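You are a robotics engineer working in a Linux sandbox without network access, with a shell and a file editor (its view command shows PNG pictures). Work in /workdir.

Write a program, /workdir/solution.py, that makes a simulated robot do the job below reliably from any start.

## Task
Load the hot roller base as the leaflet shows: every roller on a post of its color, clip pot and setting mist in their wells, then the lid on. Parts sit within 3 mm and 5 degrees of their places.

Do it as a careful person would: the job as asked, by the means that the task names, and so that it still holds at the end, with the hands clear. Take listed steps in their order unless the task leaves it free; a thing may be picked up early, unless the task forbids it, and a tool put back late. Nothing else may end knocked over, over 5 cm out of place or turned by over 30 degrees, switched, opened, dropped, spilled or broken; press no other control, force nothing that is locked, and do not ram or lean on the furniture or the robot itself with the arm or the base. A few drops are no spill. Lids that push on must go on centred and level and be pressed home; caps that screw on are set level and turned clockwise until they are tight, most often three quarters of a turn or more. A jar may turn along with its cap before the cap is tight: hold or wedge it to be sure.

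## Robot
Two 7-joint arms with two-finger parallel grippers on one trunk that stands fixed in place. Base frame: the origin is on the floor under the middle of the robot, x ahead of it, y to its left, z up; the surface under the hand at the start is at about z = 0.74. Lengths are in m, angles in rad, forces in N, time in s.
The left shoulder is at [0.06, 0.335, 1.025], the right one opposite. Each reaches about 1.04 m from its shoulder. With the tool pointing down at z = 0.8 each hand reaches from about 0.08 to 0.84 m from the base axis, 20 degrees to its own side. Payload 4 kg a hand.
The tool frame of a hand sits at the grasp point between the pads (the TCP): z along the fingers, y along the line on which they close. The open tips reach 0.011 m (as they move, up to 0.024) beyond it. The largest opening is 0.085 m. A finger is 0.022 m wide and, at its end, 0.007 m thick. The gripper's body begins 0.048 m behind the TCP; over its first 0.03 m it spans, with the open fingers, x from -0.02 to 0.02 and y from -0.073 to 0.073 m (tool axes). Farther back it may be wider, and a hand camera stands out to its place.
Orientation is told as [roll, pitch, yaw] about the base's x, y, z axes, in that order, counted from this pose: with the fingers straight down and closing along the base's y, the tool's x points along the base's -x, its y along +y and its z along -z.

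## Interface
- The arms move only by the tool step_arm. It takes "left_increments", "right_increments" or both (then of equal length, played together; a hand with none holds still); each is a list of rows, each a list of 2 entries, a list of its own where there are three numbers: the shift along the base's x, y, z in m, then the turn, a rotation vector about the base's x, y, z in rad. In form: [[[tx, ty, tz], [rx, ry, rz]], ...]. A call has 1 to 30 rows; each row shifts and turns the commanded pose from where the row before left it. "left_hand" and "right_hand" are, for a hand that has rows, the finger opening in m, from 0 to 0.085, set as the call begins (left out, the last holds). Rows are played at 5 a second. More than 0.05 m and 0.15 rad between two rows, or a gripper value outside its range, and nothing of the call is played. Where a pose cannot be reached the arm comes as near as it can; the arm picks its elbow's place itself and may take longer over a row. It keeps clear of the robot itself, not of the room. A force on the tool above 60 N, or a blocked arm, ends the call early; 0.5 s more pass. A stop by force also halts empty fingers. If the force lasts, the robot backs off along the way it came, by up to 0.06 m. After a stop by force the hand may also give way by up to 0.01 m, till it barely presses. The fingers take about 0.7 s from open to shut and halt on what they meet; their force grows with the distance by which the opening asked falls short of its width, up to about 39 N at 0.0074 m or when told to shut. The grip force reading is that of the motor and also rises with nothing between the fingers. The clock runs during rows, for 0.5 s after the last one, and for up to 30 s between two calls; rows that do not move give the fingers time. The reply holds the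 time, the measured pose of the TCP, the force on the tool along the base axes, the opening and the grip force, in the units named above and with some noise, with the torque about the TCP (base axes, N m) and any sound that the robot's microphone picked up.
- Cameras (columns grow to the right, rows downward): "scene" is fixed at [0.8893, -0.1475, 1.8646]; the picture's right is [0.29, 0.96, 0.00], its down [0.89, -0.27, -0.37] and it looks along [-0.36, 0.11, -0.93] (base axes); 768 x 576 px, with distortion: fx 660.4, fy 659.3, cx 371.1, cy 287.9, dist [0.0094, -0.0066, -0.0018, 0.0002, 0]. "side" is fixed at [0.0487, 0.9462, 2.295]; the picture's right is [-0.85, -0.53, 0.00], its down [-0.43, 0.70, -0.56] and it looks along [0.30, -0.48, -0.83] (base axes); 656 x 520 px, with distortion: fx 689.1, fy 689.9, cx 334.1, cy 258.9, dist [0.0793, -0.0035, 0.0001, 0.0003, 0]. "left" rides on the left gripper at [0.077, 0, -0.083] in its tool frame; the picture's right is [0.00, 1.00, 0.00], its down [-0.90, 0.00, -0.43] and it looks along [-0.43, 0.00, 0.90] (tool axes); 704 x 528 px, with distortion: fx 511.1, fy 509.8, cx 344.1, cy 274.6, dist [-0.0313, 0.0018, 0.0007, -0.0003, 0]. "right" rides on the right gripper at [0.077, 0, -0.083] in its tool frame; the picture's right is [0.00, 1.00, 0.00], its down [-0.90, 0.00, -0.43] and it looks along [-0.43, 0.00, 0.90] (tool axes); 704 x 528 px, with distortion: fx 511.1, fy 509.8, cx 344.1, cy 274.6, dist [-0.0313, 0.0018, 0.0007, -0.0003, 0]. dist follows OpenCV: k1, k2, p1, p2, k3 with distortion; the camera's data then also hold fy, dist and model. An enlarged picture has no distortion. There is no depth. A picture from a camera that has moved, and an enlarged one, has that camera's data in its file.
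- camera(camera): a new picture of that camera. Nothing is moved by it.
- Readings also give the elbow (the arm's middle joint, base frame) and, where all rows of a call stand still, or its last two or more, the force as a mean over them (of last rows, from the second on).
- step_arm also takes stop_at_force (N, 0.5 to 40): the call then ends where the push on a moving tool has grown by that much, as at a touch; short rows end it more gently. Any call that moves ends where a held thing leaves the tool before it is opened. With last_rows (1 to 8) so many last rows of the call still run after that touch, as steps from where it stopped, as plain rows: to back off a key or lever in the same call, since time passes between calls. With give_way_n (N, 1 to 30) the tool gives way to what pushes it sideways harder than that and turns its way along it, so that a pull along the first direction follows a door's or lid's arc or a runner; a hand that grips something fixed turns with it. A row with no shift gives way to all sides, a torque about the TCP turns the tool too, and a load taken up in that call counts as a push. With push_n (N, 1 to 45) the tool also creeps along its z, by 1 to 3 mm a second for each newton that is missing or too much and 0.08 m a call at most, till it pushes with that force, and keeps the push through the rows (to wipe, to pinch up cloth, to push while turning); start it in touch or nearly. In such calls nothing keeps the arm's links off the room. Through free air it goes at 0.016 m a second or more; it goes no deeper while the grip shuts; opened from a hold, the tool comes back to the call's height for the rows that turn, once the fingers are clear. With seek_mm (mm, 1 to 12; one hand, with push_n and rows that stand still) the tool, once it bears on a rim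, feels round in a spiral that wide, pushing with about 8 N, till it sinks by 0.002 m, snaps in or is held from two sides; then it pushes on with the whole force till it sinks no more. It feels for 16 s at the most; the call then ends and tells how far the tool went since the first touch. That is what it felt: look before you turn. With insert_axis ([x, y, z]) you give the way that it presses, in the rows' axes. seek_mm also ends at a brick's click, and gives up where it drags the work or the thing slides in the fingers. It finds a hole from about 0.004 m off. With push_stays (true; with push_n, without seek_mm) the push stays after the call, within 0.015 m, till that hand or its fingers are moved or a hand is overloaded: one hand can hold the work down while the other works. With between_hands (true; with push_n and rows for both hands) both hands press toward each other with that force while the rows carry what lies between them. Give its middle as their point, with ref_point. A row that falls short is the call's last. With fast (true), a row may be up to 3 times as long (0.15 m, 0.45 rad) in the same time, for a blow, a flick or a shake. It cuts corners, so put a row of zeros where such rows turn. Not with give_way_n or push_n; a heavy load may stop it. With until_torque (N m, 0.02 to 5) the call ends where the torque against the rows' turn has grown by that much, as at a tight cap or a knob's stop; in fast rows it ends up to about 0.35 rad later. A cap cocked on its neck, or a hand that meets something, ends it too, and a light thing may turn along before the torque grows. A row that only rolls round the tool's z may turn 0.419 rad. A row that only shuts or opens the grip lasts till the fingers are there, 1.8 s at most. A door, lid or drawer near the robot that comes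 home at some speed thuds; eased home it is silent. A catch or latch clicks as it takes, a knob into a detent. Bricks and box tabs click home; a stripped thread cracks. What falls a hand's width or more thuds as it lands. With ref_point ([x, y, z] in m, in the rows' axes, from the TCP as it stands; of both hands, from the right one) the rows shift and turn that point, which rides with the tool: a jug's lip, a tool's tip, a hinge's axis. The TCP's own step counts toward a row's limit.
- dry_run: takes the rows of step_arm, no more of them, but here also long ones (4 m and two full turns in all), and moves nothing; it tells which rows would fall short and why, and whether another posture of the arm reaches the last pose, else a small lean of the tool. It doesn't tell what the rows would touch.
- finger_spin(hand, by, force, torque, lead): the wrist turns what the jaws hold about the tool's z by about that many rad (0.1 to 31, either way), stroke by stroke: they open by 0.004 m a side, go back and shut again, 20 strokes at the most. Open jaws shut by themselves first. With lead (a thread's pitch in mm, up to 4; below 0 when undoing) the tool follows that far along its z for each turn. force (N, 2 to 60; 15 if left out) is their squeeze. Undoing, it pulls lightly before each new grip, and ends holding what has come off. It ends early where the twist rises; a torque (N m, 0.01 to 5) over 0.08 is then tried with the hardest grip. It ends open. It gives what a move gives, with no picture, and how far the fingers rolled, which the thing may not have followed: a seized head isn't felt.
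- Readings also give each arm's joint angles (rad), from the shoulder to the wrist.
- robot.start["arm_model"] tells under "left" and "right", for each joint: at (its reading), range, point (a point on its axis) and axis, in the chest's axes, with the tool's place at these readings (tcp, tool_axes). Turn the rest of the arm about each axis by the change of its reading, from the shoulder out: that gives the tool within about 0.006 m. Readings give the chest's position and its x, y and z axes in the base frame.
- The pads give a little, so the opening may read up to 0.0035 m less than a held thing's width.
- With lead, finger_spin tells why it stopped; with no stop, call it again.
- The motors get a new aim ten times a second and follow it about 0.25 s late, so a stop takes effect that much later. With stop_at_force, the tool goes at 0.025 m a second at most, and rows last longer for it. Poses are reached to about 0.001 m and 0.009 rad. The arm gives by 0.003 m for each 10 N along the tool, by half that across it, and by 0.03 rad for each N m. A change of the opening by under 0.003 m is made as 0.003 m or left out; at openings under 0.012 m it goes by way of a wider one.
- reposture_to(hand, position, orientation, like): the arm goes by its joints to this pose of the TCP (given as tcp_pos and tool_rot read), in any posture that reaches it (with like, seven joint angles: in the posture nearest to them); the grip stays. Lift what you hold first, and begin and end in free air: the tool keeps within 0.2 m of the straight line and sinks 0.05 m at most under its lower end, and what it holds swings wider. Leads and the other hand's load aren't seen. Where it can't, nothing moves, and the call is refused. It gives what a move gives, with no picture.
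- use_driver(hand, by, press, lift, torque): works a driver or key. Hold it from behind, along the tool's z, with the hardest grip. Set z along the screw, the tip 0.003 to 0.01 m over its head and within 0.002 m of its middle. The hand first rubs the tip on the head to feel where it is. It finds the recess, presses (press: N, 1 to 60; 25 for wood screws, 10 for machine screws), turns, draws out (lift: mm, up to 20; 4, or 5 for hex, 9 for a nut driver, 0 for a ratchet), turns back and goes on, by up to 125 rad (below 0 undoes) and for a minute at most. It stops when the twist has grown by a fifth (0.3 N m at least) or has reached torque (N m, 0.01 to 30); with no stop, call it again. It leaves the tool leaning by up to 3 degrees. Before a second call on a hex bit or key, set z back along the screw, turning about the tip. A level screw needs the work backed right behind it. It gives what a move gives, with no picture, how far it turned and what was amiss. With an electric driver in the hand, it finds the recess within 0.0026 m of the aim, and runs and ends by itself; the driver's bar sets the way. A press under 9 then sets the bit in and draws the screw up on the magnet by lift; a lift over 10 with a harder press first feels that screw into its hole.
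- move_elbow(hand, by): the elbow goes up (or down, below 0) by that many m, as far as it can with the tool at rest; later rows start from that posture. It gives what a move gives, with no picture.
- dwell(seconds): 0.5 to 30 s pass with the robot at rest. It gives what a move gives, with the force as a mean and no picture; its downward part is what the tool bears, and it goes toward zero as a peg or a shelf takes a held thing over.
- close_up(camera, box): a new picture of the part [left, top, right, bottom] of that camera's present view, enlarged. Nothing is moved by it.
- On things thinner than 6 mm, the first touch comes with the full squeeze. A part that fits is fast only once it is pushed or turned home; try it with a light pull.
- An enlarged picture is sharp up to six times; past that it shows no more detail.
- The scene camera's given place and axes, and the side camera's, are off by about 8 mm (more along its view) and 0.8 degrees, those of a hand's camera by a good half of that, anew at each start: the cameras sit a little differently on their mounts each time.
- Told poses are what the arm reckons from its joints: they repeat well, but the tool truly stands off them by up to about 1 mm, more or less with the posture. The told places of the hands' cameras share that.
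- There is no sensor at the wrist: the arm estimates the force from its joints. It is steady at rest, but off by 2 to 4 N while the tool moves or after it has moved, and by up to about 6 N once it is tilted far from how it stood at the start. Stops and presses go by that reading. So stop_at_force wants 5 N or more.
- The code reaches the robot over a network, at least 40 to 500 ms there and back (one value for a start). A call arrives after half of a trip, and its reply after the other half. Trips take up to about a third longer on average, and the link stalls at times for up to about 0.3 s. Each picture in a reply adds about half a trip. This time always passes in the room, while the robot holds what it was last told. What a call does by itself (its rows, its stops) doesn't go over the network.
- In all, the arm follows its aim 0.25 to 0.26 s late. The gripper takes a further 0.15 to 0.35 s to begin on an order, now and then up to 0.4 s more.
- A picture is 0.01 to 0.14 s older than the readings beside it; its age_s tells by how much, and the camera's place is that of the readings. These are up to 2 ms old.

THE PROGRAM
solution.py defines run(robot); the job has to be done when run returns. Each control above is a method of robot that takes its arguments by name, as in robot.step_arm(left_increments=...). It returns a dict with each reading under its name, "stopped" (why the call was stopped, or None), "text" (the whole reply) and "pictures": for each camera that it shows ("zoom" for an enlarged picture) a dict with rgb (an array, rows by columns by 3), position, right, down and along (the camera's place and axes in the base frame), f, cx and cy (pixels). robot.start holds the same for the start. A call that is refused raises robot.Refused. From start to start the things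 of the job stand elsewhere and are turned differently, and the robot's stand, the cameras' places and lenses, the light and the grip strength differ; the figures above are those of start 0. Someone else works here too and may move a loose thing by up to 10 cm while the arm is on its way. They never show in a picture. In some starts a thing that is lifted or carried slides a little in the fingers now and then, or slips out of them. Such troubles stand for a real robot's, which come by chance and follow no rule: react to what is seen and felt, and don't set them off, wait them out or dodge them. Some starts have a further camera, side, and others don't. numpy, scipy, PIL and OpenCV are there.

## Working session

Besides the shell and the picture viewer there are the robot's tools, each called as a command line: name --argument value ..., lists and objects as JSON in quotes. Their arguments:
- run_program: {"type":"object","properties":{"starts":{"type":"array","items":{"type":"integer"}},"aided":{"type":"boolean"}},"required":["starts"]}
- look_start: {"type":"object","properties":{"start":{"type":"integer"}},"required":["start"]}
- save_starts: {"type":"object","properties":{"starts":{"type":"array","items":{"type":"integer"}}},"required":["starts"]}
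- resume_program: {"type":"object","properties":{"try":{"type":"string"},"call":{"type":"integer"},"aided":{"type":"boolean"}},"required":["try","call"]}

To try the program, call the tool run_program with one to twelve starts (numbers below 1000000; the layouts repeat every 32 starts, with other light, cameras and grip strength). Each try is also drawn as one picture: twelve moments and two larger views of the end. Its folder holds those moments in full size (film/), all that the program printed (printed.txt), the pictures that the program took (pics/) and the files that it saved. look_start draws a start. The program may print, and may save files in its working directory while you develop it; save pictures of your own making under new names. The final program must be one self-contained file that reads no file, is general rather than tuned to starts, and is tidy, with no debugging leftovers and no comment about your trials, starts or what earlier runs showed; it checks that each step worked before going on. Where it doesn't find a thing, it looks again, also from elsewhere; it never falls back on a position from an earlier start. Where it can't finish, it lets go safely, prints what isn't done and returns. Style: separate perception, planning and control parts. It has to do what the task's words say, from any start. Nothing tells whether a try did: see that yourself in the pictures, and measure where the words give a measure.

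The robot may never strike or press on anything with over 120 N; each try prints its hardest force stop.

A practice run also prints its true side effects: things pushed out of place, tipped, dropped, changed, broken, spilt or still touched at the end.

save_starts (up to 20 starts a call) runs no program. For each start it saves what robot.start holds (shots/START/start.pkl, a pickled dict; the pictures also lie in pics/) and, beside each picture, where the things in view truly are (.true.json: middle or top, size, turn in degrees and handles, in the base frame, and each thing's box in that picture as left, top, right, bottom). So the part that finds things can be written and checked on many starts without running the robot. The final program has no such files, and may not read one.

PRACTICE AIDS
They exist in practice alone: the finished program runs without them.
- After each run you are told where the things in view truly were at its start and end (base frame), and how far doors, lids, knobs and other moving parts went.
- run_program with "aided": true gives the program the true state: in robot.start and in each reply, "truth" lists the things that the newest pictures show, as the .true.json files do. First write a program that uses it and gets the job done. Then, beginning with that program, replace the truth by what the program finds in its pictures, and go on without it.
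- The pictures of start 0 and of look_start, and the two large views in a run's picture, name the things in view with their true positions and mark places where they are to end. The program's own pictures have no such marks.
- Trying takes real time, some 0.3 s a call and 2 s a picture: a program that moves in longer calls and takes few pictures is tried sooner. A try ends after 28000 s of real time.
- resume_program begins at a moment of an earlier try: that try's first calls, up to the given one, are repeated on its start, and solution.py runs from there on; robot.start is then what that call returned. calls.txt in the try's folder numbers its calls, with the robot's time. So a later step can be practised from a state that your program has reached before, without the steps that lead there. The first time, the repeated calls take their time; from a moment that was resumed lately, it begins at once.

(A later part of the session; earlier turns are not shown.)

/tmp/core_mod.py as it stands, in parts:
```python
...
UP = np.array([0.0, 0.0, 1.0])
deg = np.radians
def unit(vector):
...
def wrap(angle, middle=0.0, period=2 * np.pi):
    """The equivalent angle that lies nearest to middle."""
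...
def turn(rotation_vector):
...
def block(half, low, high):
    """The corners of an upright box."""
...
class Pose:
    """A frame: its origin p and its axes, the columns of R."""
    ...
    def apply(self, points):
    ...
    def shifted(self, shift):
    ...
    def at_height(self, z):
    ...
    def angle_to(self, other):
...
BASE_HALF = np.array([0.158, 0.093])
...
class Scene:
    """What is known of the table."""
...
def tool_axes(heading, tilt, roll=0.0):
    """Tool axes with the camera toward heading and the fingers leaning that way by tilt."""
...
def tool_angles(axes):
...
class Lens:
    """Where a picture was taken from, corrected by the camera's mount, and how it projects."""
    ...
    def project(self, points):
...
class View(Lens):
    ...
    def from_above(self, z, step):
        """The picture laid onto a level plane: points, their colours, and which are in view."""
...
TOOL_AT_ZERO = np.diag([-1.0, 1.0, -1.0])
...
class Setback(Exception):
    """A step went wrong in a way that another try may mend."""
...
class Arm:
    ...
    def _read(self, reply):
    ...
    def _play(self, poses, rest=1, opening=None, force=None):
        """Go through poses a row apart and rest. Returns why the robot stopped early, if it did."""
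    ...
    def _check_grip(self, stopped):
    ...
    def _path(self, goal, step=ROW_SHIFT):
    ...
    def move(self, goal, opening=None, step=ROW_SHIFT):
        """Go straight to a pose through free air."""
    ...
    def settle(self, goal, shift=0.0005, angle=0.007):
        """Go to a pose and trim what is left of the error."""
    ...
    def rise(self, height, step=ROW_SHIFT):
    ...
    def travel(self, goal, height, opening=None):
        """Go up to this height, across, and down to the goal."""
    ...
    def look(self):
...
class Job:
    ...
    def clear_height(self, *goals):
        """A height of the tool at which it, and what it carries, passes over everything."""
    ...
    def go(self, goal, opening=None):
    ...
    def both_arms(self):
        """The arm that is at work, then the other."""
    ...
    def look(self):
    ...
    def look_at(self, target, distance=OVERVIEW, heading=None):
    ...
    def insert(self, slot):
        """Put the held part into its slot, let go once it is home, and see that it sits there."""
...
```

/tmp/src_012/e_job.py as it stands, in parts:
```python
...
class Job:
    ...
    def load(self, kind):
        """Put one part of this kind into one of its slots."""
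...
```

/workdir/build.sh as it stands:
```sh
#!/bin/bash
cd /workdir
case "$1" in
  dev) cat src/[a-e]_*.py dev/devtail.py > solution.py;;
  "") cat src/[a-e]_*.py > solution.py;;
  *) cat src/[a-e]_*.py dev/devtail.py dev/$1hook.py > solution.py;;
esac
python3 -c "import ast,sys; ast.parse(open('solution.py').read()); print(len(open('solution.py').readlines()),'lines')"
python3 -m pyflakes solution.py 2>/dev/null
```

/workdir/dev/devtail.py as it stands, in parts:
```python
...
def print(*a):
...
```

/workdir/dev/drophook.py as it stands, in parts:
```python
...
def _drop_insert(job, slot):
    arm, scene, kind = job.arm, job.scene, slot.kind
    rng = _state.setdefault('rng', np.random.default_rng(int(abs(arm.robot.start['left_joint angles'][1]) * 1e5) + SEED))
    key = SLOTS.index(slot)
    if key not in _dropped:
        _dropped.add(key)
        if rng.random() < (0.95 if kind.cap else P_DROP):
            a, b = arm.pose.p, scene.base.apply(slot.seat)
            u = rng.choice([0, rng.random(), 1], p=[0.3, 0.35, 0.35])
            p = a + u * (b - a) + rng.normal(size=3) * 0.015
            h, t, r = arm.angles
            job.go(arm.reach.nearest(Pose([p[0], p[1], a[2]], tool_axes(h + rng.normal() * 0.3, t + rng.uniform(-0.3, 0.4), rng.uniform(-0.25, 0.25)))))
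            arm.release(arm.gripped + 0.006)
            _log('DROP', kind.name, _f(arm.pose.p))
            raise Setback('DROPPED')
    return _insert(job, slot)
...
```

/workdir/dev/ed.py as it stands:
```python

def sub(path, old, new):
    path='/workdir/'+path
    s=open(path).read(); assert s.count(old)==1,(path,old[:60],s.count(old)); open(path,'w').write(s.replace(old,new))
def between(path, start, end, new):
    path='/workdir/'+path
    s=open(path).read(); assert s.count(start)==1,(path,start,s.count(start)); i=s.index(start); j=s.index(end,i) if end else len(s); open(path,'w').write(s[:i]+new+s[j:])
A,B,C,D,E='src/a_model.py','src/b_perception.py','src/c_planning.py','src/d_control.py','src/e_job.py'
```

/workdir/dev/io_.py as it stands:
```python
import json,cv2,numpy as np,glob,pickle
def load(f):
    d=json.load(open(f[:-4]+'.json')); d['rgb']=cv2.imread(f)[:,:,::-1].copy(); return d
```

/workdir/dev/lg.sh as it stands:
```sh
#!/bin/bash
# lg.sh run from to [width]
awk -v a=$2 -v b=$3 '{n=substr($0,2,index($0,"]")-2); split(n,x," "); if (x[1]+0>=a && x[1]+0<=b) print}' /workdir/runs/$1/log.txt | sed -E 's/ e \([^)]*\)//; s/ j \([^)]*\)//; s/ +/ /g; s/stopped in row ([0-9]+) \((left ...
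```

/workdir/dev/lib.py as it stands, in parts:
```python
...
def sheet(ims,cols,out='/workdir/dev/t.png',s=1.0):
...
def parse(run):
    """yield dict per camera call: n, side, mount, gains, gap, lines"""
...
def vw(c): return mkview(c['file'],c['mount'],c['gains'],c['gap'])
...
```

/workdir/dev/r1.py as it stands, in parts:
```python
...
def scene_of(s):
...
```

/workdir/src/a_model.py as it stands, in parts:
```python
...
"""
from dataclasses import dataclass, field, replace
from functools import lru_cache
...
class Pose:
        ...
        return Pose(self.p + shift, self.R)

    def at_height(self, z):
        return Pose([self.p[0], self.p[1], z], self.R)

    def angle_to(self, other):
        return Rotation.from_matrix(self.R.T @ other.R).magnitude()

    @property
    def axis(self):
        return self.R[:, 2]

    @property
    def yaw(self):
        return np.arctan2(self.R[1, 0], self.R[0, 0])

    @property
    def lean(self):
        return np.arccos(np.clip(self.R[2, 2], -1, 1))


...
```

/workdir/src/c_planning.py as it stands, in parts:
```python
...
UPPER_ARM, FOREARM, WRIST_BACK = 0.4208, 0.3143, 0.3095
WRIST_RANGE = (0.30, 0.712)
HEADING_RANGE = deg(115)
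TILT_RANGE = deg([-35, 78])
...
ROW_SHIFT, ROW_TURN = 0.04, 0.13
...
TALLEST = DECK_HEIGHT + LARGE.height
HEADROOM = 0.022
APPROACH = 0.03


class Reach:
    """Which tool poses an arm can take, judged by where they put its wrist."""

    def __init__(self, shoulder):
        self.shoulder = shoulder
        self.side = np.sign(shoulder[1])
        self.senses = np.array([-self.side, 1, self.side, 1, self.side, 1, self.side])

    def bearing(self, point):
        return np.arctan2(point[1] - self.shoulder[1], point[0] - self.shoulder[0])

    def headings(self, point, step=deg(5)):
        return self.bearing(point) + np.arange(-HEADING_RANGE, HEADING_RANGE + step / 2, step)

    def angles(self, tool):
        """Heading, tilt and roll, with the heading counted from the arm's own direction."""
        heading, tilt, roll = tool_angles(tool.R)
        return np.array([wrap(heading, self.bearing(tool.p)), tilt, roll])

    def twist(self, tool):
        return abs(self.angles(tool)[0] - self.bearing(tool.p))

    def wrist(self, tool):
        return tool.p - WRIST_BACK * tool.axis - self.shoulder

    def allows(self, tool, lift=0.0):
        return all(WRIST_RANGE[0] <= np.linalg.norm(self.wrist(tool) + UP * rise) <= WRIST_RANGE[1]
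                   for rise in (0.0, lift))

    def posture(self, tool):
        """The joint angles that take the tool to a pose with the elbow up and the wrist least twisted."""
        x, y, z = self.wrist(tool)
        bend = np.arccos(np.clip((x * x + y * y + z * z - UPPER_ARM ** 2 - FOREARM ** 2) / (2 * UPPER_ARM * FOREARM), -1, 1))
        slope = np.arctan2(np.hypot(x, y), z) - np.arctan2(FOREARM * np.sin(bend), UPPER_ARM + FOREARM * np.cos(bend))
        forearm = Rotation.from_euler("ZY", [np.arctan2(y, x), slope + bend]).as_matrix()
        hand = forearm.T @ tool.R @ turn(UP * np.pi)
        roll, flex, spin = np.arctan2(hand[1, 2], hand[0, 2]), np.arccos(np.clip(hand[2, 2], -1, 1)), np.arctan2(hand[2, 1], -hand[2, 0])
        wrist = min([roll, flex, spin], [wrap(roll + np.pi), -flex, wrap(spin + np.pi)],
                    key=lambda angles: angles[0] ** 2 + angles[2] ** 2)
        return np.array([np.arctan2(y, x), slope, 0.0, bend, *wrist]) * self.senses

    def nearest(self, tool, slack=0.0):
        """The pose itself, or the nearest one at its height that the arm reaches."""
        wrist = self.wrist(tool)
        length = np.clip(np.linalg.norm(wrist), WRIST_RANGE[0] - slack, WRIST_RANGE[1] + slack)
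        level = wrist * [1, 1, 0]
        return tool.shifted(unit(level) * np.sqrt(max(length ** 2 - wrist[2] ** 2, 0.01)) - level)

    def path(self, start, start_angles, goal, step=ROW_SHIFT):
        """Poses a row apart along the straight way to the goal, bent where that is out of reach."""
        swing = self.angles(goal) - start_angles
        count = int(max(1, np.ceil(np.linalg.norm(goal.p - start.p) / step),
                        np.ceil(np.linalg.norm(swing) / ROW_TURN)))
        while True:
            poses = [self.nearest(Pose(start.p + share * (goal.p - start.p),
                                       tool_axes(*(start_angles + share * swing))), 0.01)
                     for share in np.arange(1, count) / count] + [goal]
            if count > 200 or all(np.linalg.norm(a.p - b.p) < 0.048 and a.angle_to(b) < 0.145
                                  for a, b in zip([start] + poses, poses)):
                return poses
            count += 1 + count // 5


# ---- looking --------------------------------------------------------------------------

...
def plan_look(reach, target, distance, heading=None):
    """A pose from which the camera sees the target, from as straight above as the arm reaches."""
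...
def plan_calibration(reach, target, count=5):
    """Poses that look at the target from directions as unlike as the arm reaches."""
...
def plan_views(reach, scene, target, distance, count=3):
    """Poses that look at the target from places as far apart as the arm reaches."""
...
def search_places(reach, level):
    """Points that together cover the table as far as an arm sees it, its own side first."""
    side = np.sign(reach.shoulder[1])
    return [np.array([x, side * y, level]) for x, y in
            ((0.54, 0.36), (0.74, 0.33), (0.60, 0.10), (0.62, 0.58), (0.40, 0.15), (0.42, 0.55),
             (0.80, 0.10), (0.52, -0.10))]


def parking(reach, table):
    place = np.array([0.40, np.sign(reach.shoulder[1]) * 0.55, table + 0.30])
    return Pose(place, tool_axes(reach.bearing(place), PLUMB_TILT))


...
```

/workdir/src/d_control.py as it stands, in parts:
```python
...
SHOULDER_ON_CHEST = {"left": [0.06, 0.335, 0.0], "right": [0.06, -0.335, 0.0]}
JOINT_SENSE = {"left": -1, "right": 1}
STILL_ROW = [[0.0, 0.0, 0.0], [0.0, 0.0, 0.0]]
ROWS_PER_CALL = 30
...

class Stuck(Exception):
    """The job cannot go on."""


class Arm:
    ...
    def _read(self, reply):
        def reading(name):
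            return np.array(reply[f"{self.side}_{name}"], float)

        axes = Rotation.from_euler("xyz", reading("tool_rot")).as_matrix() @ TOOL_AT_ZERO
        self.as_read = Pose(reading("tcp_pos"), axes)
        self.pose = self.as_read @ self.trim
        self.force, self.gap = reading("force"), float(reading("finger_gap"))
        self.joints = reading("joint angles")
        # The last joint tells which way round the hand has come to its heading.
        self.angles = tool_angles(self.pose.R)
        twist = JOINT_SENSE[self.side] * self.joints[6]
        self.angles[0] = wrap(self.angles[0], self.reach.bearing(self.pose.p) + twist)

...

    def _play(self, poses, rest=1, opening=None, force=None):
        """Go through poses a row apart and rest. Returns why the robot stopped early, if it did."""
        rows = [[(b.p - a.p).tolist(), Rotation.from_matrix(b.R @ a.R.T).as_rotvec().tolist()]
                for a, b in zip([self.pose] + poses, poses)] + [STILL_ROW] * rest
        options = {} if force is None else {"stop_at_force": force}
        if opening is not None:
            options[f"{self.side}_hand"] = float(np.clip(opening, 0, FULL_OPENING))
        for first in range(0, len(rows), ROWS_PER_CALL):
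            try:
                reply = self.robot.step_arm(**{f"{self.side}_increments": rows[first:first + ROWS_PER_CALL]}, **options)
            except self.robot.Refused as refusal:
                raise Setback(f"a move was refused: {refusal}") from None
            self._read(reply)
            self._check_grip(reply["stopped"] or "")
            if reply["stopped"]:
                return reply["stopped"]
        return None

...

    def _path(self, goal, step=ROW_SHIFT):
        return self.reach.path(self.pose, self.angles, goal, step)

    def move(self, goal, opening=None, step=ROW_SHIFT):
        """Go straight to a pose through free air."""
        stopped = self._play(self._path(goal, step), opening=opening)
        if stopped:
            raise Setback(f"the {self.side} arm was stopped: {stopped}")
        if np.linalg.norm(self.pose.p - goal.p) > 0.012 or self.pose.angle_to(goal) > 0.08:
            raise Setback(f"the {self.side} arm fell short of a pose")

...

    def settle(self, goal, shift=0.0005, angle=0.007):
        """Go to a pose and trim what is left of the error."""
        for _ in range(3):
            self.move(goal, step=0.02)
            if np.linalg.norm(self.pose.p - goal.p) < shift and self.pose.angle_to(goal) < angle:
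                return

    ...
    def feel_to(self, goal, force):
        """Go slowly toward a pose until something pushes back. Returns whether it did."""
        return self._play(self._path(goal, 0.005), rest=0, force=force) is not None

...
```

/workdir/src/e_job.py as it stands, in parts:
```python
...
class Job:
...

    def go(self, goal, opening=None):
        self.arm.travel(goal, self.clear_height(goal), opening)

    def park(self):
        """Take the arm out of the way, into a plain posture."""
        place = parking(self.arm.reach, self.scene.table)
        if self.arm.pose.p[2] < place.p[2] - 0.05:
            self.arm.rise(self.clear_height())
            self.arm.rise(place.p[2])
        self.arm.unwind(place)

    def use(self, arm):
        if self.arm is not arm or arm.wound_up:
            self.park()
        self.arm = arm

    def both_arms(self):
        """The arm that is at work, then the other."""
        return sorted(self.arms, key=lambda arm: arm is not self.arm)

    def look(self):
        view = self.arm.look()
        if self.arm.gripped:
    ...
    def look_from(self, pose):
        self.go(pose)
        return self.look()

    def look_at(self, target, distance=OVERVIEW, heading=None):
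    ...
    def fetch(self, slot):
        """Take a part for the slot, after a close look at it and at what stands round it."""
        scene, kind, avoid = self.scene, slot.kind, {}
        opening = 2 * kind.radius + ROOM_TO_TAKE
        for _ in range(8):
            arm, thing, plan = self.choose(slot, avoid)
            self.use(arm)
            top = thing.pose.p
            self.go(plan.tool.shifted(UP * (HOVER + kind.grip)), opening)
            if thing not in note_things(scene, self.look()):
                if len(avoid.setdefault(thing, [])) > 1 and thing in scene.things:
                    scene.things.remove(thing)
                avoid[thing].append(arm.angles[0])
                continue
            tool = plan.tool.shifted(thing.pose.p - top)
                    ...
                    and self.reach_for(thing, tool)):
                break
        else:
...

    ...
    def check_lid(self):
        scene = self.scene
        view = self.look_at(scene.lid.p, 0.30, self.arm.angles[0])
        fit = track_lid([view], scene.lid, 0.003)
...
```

```bash
cd /workdir; cat > /tmp/e2.py <<'EOF'
import sys; sys.path.insert(0,'dev')
from ed import *
between(C,'class Reach:','# ---- looking ---','''class Reach:
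    """Which tool poses an arm can take, and how it gets from one to the next."""

    def __init__(self, shoulder):
        self.shoulder = shoulder
        self.side = np.sign(shoulder[1])

    def bearing(self, point):
        return np.arctan2(point[1] - self.shoulder[1], point[0] - self.shoulder[0])

    def headings(self, point, step=deg(5)):
        return self.bearing(point) + np.arange(-HEADING_RANGE, HEADING_RANGE + step / 2, step)

    def angles(self, tool):
        """Heading, tilt and roll, with the heading within half a turn of the arm's own direction."""
        heading, tilt, roll = tool_angles(tool.R)
        return np.array([wrap(heading, self.bearing(tool.p)), tilt, roll])

    def twist(self, tool):
        return abs(self.angles(tool)[0] - self.bearing(tool.p))

    def wrist(self, tool):
        return tool.p - WRIST_BACK * tool.axis - self.shoulder

    def posture(self, tool):
        """The joint angles that take the tool to a pose with the elbow up and the wrist least twisted."""
        x, y, z = self.wrist(tool)
        square = x * x + y * y + z * z - UPPER_ARM ** 2 - FOREARM ** 2
        bend = np.arccos(np.clip(square / (2 * UPPER_ARM * FOREARM), -1, 1))
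        slope = np.arctan2(np.hypot(x, y), z) - np.arctan2(np.sin(bend), UPPER_ARM / FOREARM + np.cos(bend))
        bearing = np.arctan2(y, x)
        hand = turn([0, -slope - bend, 0]) @ turn(-UP * bearing) @ tool.R * [-1, -1, 1]
        roll, spin = np.arctan2(hand[1, 2], hand[0, 2]), np.arctan2(hand[2, 1], -hand[2, 0])
        flex = np.arccos(np.clip(hand[2, 2], -1, 1))
        if abs(roll) + abs(spin) > np.pi:
            roll, flex, spin = wrap(roll + np.pi), -flex, wrap(spin + np.pi)
        return np.array([-self.side * bearing, slope, 0.0, bend, self.side * roll, flex, self.side * spin])

    def allows(self, tool, lift=0.0):
        """Whether the arm reaches a pose, and the one this much higher, clear of the trunk and the other arm."""
        for pose in (tool, tool.shifted(UP * lift)):
            wrist = self.wrist(pose)
            if (not WRIST_RANGE[0] <= np.linalg.norm(wrist) <= WRIST_RANGE[1] or wrist[0] < WRIST_AHEAD
                    or self.side * wrist[1] < -WRIST_ACROSS or np.any(np.abs(self.posture(pose)[4:]) > WRIST_ENDS)):
                return False
        return True

    def nearest(self, tool, slack=0.0):
        """The pose itself, or the nearest one at its height that the arm reaches."""
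        wrist = self.wrist(tool)
        length = np.clip(np.linalg.norm(wrist), WRIST_RANGE[0] - slack, WRIST_RANGE[1] + slack)
        level = wrist * [1, 1, 0]
        return tool.shifted(unit(level) * np.sqrt(max(length ** 2 - wrist[2] ** 2, 0.01)) - level)

    def is_plain(self, tool):
        """Whether a pose is one of those between which straight moves keep the joints off their ends."""
        return self.twist(tool) < HEADING_RANGE + 0.1 and deg(-2) < self.angles(tool)[1] < deg(48)

    def goes_straight(self, start, goal):
        return (self.is_plain(start) and self.is_plain(goal)
                and abs(self.angles(goal)[0] - self.angles(start)[0]) < deg(170))

    def path(self, start, goal, step=ROW_SHIFT):
        """Poses a row apart along the straight way to the goal, bent where that is out of reach."""
        angles = tool_angles(start.R)
        change = wrap(tool_angles(goal.R) - angles)
        count = int(max(1, np.ceil(np.linalg.norm(goal.p - start.p) / step),
                        np.ceil(np.linalg.norm(change) / ROW_TURN)))
        while True:
            poses = [self.nearest(Pose(start.p + share * (goal.p - start.p), tool_axes(*(angles + share * change))), 0.01)
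                     for share in np.arange(1, count) / count] + [goal]
            if count > 200 or all(np.linalg.norm(a.p - b.p) < 0.048 and a.angle_to(b) < 0.145
                                  for a, b in zip([start] + poses, poses)):
                return poses
            count += 1 + count // 5


''')
sub(C,'''WRIST_RANGE = (0.30, 0.712)
''','''WRIST_RANGE = (0.30, 0.712)                 # from the shoulder
WRIST_AHEAD, WRIST_ACROSS = 0.11, 0.62      # of the shoulder
WRIST_ENDS = np.array([2.85, 1.97, 2.9])
''')
sub(C,'''    side = np.sign(reach.shoulder[1])
    return [np.array([x, side * y, level])''','''    return [np.array([x, reach.side * y, level])''')
sub(C,'''np.array([0.40, np.sign(reach.shoulder[1]) * 0.55, table + 0.30])''','''np.array([0.46, reach.side * 0.60, table + SWING_HEIGHT])''')
sub(C,'''HEADROOM = 0.022
''','''HEADROOM = 0.022
SWING_HEIGHT = 0.26         # over the table, for moves by the joints, whose way is only roughly known
''')
sub(D,'''JOINT_SENSE = {"left": -1, "right": 1}
''','')
between(D,'''        # The last joint tells which way round''','''    def _play(''','''
    @property
    def wound_up(self):
        """Whether the arm has wandered so far from its plain posture that a joint may come to its end."""
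        return np.any(np.abs(self.joints[[0, 2, 4, 6]]) > [2.0, 1.7, 2.2, 2.8])

''')
sub(D,'''    def _path(self, goal, step=ROW_SHIFT):
        return self.reach.path(self.pose, self.angles, goal, step)

''','''    def _check_arrival(self, goal, stopped):
        if stopped:
            raise Setback(f"the {self.side} arm was stopped: {stopped}")
        if np.linalg.norm(self.pose.p - goal.p) > 0.012 or self.pose.angle_to(goal) > 0.08:
            raise OutOfReach(f"the {self.side} arm fell short of a pose")

''')
between(D,'''        stopped = self._play(self._path(goal, step), opening=opening)''','''    def settle(''','''        self._check_arrival(goal, self._play(self.reach.path(self.pose, goal, step), opening=opening))

    def swing(self, goal, height):
        """Go up to this height, by the joints to above the goal, and down to it with the elbow up."""
        with suppress(OutOfReach):
            self.rise(height)
        above = self.reach.nearest(goal.at_height(max(height, goal.p[2])))
        try:
            reply = self.robot.reposture_to(
                hand=self.side, position=above.p.tolist(), like=self.reach.posture(above).tolist(),
                orientation=Rotation.from_matrix(above.R @ TOOL_AT_ZERO).as_euler("xyz").tolist())
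        except self.robot.Refused:
            self.move(above)
        else:
            self._read(reply)
            self._check_grip(reply["stopped"] or "")
            self._check_arrival(above, reply["stopped"])

''')
sub(D,'self._play(self._path(goal, 0.005), rest=0','self._play(self.reach.path(self.pose, goal, 0.005), rest=0')
sub(D,'''class Stuck(Exception):''','''class OutOfReach(Setback):
    """The arm came to rest short of a pose."""


class Stuck(Exception):''')
sub(D,'''        """Go up to this height, by the joints to above the goal, and down to it with the elbow up."""''','''        """Go up to this height, and by the joints to above the goal, arriving with the elbow up."""''')
sub(A,'from dataclasses import','from contextlib import suppress\nfrom dataclasses import')
between(E,'''    def go(self, goal, opening=None):''','''    def both_arms(''','''    def go(self, goal, opening=None):
        """Take the tool to a pose by way of free air: straight where that is safe for the joints."""
        arm = self.arm
        near = np.linalg.norm(goal.p - arm.pose.p) < 0.15 and goal.angle_to(arm.pose) < deg(12)
        holds_lid = self.load and self.load.kind is None
        if not (near or holds_lid) and (arm.wound_up or not arm.reach.goes_straight(arm.pose, goal)):
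            self.swing(goal)
        arm.travel(goal, self.clear_height(goal), opening)

    def swing(self, goal):
        self.arm.rise(self.clear_height())
        self.arm.swing(goal, self.scene.table + SWING_HEIGHT)

    def park(self):
        self.swing(parking(self.arm.reach, self.scene.table))

    def use(self, arm):
        if self.arm is not arm:
            self.park()
        self.arm = arm

''')
sub(E,'''        self.go(pose)
        return self.look()
''','''        with suppress(OutOfReach):
            self.go(pose)
        return self.look()
''')
sub(E,'avoid[thing].append(arm.angles[0])','avoid[thing].append(tool_angles(arm.pose.R)[0])')
sub(E,'self.look_at(scene.lid.p, 0.30, self.arm.angles[0])','self.look_at(scene.lid.p, 0.30, tool_angles(self.arm.pose.R)[0])')
sub('dev/drophook.py','h, t, r = arm.angles','h, t, r = tool_angles(arm.pose.R)')
EOF
python3 /tmp/e2.py; ./build.sh dev; cat > dev/c1.py <<'EOF'
from lib import *
import itertools
for side in (1,-1):
  reach=Reach(np.array([0.06,0.335*side,1.025]))
  for x,y in itertools.product((0.48,0.6,0.71),(-0.17,0,0.2)):
    t=np.array([x,y,0.786]); P=plan_calibration(reach,t); sc=Scene(base=Pose(t)); sc.back=x+0.1
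    V=plan_views(reach,sc,t+UP*0.048,0.31)
    f=lambda P:' '.join('%d/%d'%tuple(np.degrees(reach.angles(p)-[reach.bearing(t),0,0])[:2].round()) for p in P)
    print(side,x,y,f(P),'|',f(V), '|', reach.allows(plan_look(reach,t,0.4)))
EOF
cd dev; python3 c1.py
```

```text
2290 lines
1 0.48 -0.17 -60/15 -40/55 0/25 20/45 60/35 | -60/57 -30/42 60/42 | True
1 0.48 0 -60/5 -40/45 0/25 40/5 60/45 | -90/-8 0/5 90/-8 | True
1 0.48 0.2 -60/5 -40/45 0/25 40/5 60/45 | -90/-8 0/-8 90/-8 | True
1 0.6 -0.17 -60/65 -40/25 0/65 20/25 60/55 | -60/57 0/25 60/57 | True
1 0.6 0 -60/5 -40/45 0/25 40/5 60/45 | -60/57 0/25 60/57 | True
1 0.6 0.2 -60/5 -40/45 0/25 40/5 60/45 | -90/-8 0/5 90/-8 | True
1 0.71 -0.17 -40/35 -40/65 0/45 40/65 40/35 | -30/57 0/42 30/57 | True
1 0.71 0 -60/25 -20/55 0/15 20/55 60/55 | -60/57 0/25 60/57 | True
1 0.71 0.2 -60/15 -40/55 0/35 40/15 60/55 | -60/57 0/25 60/57 | True
-1 0.48 -0.17 -60/5 -40/45 0/25 40/5 60/45 | -90/-8 0/-8 90/-8 | True
-1 0.48 0 -60/5 -60/45 0/25 40/5 60/45 | -90/-8 0/5 90/-8 | True
-1 0.48 0.2 -60/15 -20/15 0/35 40/15 60/55 | -60/42 0/57 60/57 | True
-1 0.6 -0.17 -60/5 -40/45 0/25 40/5 60/45 | -90/-8 0/5 90/-8 | True
-1 0.6 0 -60/5 -40/45 0/25 40/5 60/45 | -60/57 0/25 60/57 | True
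-1 0.6 0.2 -40/25 -20/65 20/65 20/25 60/65 | -30/57 30/25 60/57 | True
-1 0.71 -0.17 -60/15 -40/55 0/35 40/15 60/55 | -60/57 0/25 60/57 | True
-1 0.71 0 -60/25 -40/55 0/35 40/25 60/55 | -60/57 0/25 60/57 | True
-1 0.71 0.2 -40/65 -40/35 0/55 40/65 40/35 | -30/57 0/42 30/57 | True
```

```bash
cd /workdir; cat > dev/b1.py <<'EOF'
from lib import *
ims=[]
for s in (32,33,35,38,41,43):
    P=parse(f'013_start{s}')
    cs=[c for c in P.values() if any(l.startswith('choose_spots') for l in c['lines']) and c['side']=='left']
    if not cs: continue
    v=vw(cs[0]); ims.append(np.clip(v.rgb[:,:,::-1],0,255).astype(np.uint8))
sheet(ims,3,s=0.7)
EOF
cd dev; python3 b1.py
```

```text
(no output)
```

View /workdir/dev/t.png

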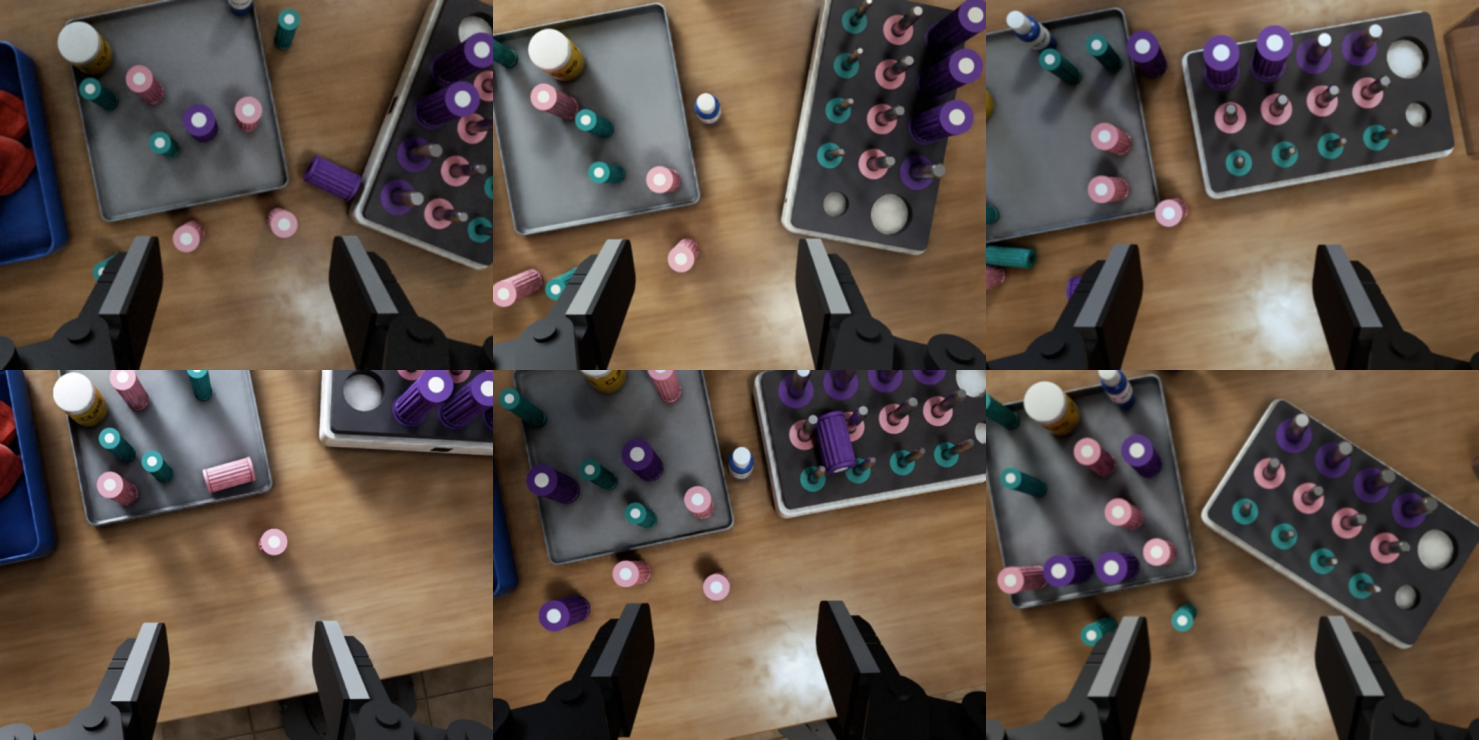

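```bash
cd /workdir; cat > dev/b1.py <<'EOF'
from lib import *
ims=[]
for s in (32,33,35,38,41,43):
    P=parse(f'013_start{s}')
    cs=[c for c in P.values() if any(l.startswith('choose_spots') for l in c['lines']) and c['side']=='left']
    v=vw(cs[0])
    points, rgb, free = v.from_above(0.744, 0.002)
    shades = np.log(cv2.GaussianBlur(rgb, (0, 0), 0.8) + 15)
    r = np.abs(shades - cv2.GaussianBlur(shades, (0, 0), 2.5)).max(-1)
    im=np.clip(rgb[:,:,::-1],0,255).astype(np.uint8)
    for th,col in ((0.04,(255,255,0)),(0.06,(0,255,0)),(0.09,(0,0,255))): im[r>th]=col
    im[~free]=0
    ims.append(cv2.resize(im,(400,480),interpolation=cv2.INTER_NEAREST))
sheet(ims,3,s=1)
EOF
cd dev; python3 b1.py
```

```text
(no output)
```

View /workdir/dev/t.png

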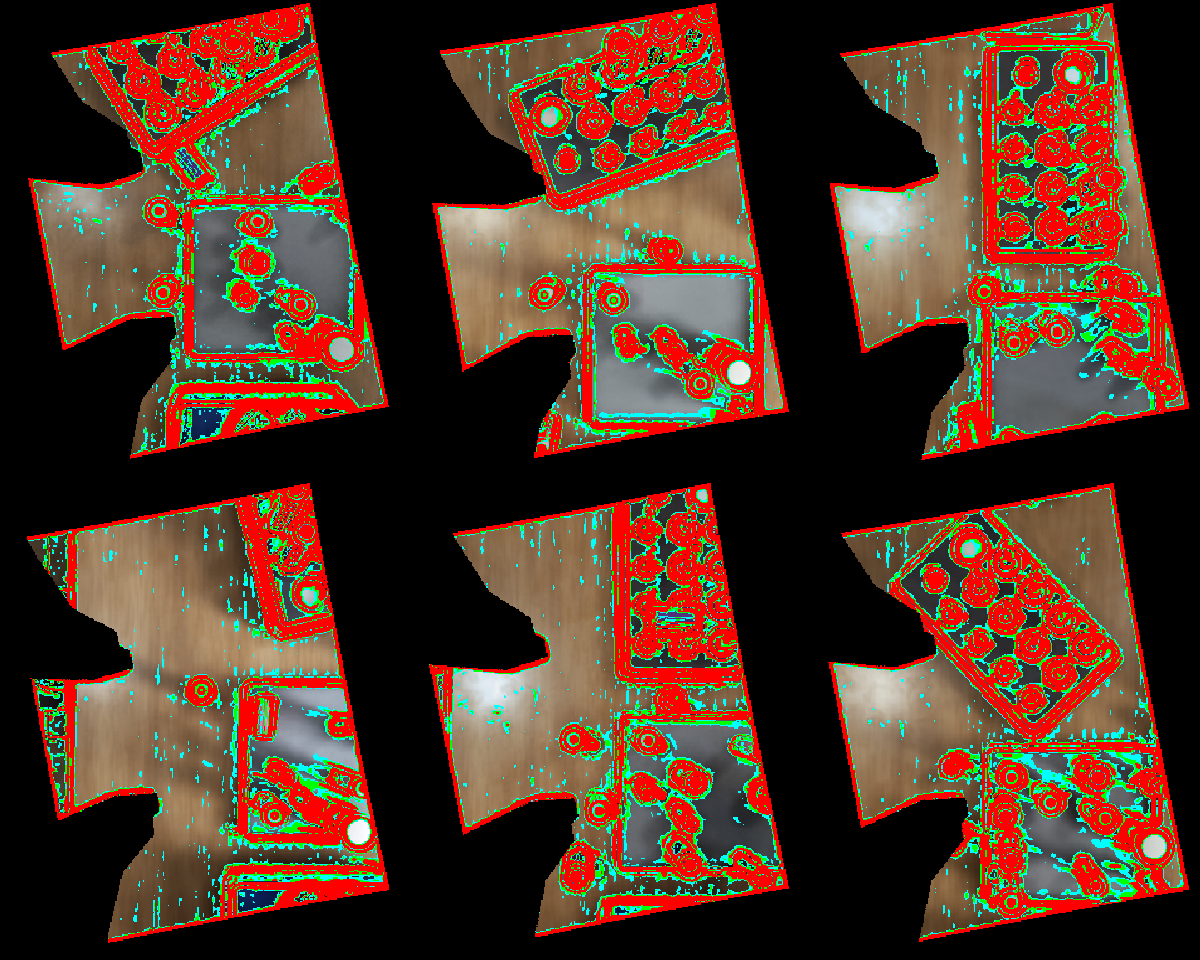

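```bash
cd /workdir; cat > dev/b2.py <<'EOF'
from r1 import *
ims=[]
for s in range(16):
    f=glob.glob(f'/workdir/shots/{s}/pics/*scene.png')[0]; p=load(f); L=Lens(p,np.zeros(6)); sc=scene_of(s)
    x,y=np.meshgrid(np.arange(1.2,0.4,-0.004),np.arange(0.7,-0.6,-0.004),indexing='ij')
    im=cv2.remap(p['rgb'],np.float32(L.project(np.stack([x,y,x*0+0.74],-1))),None,cv2.INTER_LINEAR)[:,:,::-1].copy()
    bb=sc.base.apply(block(BASE_HALF,0,0))[:,0].max()
    for xx,col in ((sc.back,(0,0,255)),(bb,(0,255,0))): r=int((1.2-xx)/0.004); im[r,::3]=col
    cv2.putText(im,f'{s} {sc.back:.2f} {bb:.2f}',(2,14),0,0.5,(0,255,255),1); ims.append(im)
sheet(ims,4,s=1.15)
EOF
cd dev; python3 b2.py
```

```text
(no output)
```

View /workdir/dev/t.png

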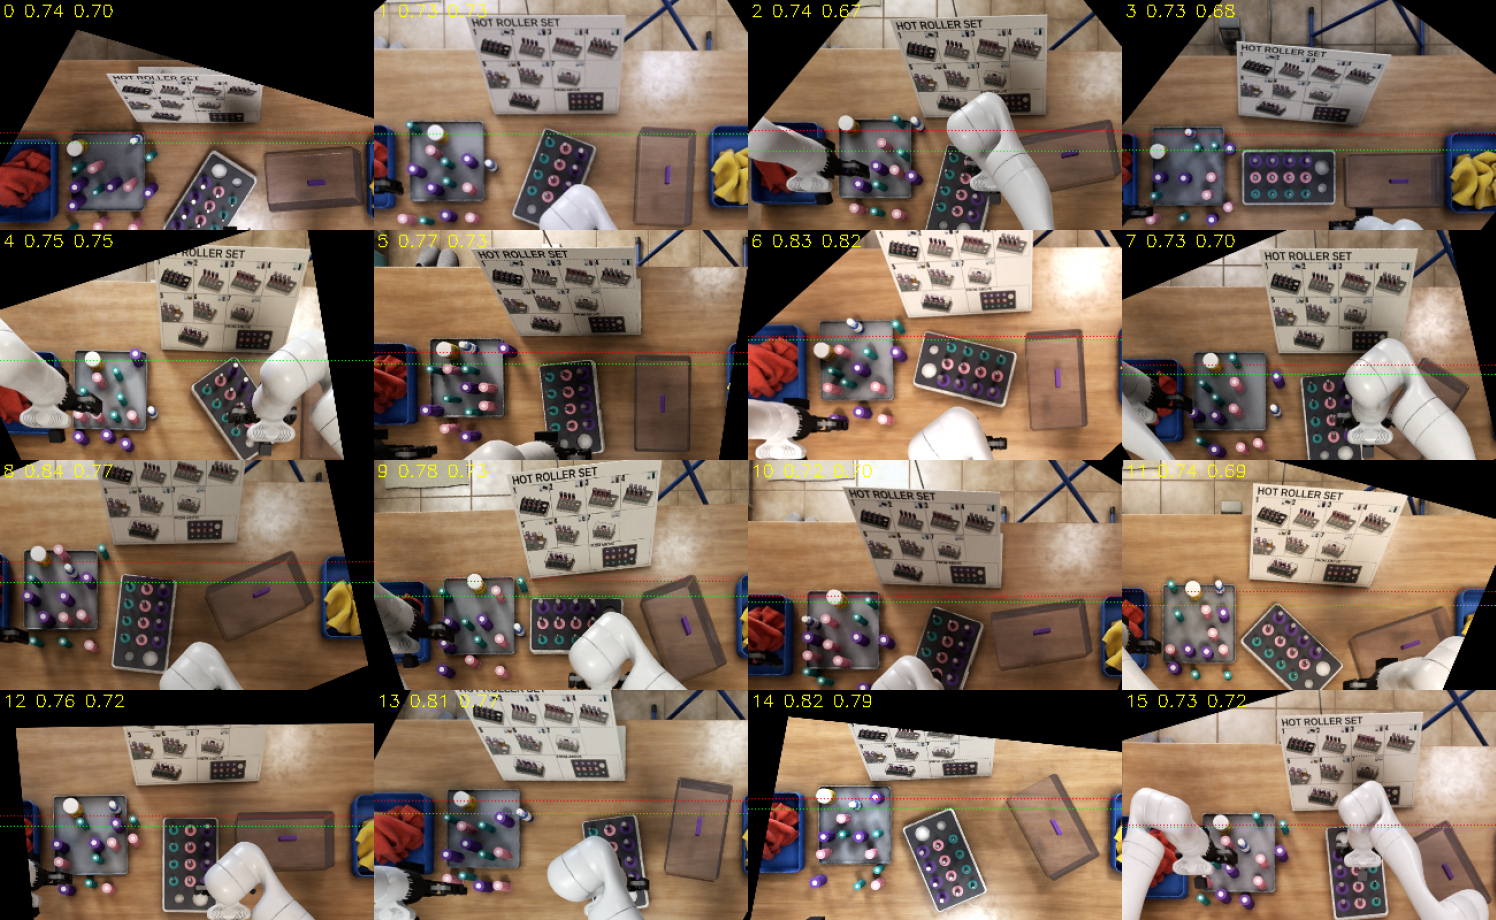

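```bash
cd /workdir; dev/lg.sh 013_start38 379 386 | grep -E "camera|patches" | cut -c1-100; dev/lg.sh 013_start38 584 597 | grep -E "camera" | cut -c1-40; cat > dev/b3.py <<'EOF'
from lib import *
P=parse('013_start38'); ims=[]
def crop(n,p,h=75):
    v=vw(P[n]); u=v.project(np.array(p)).astype(int); im=np.clip(v.rgb[:,:,::-1],0,255).astype(np.uint8)
    im=cv2.copyMakeBorder(im,h,h,h,h,0); return im[u[1]:u[1]+2*h,u[0]:u[0]+2*h]
ims+=[crop(n,[0.703,-0.033,0.817]) for n in P if 380<n<386]
ims+=[crop(n,[0.652,0.246,0.769]) for n in P if 591<n<597]
ims+=[crop(n,[0.621,0.378,0.769]) for n in P if 554<n<560]
sheet(ims,3,s=2)
EOF
cd dev; python3 b3.py
```

```text
[381 543.0] camera left
[383 545.9] camera left
[385 548.9] camera left
[385 548.9] find_patches pink (780 -522 756) (701 -516 756) (627 -444 756) (473 -384 756) (479 -345 
[385 548.9] find_patches pink (786 -295 756)
[385 548.9] find_patches teal (705 -57 799)
[385 548.9] find_patches teal (705 -27 799)
[385 548.9] find_patches teal (714 -17 799)
[590 947.9] camera left
[592 951.8] camera left
[594 955.4] camera left
[596 958.9] camera left
```

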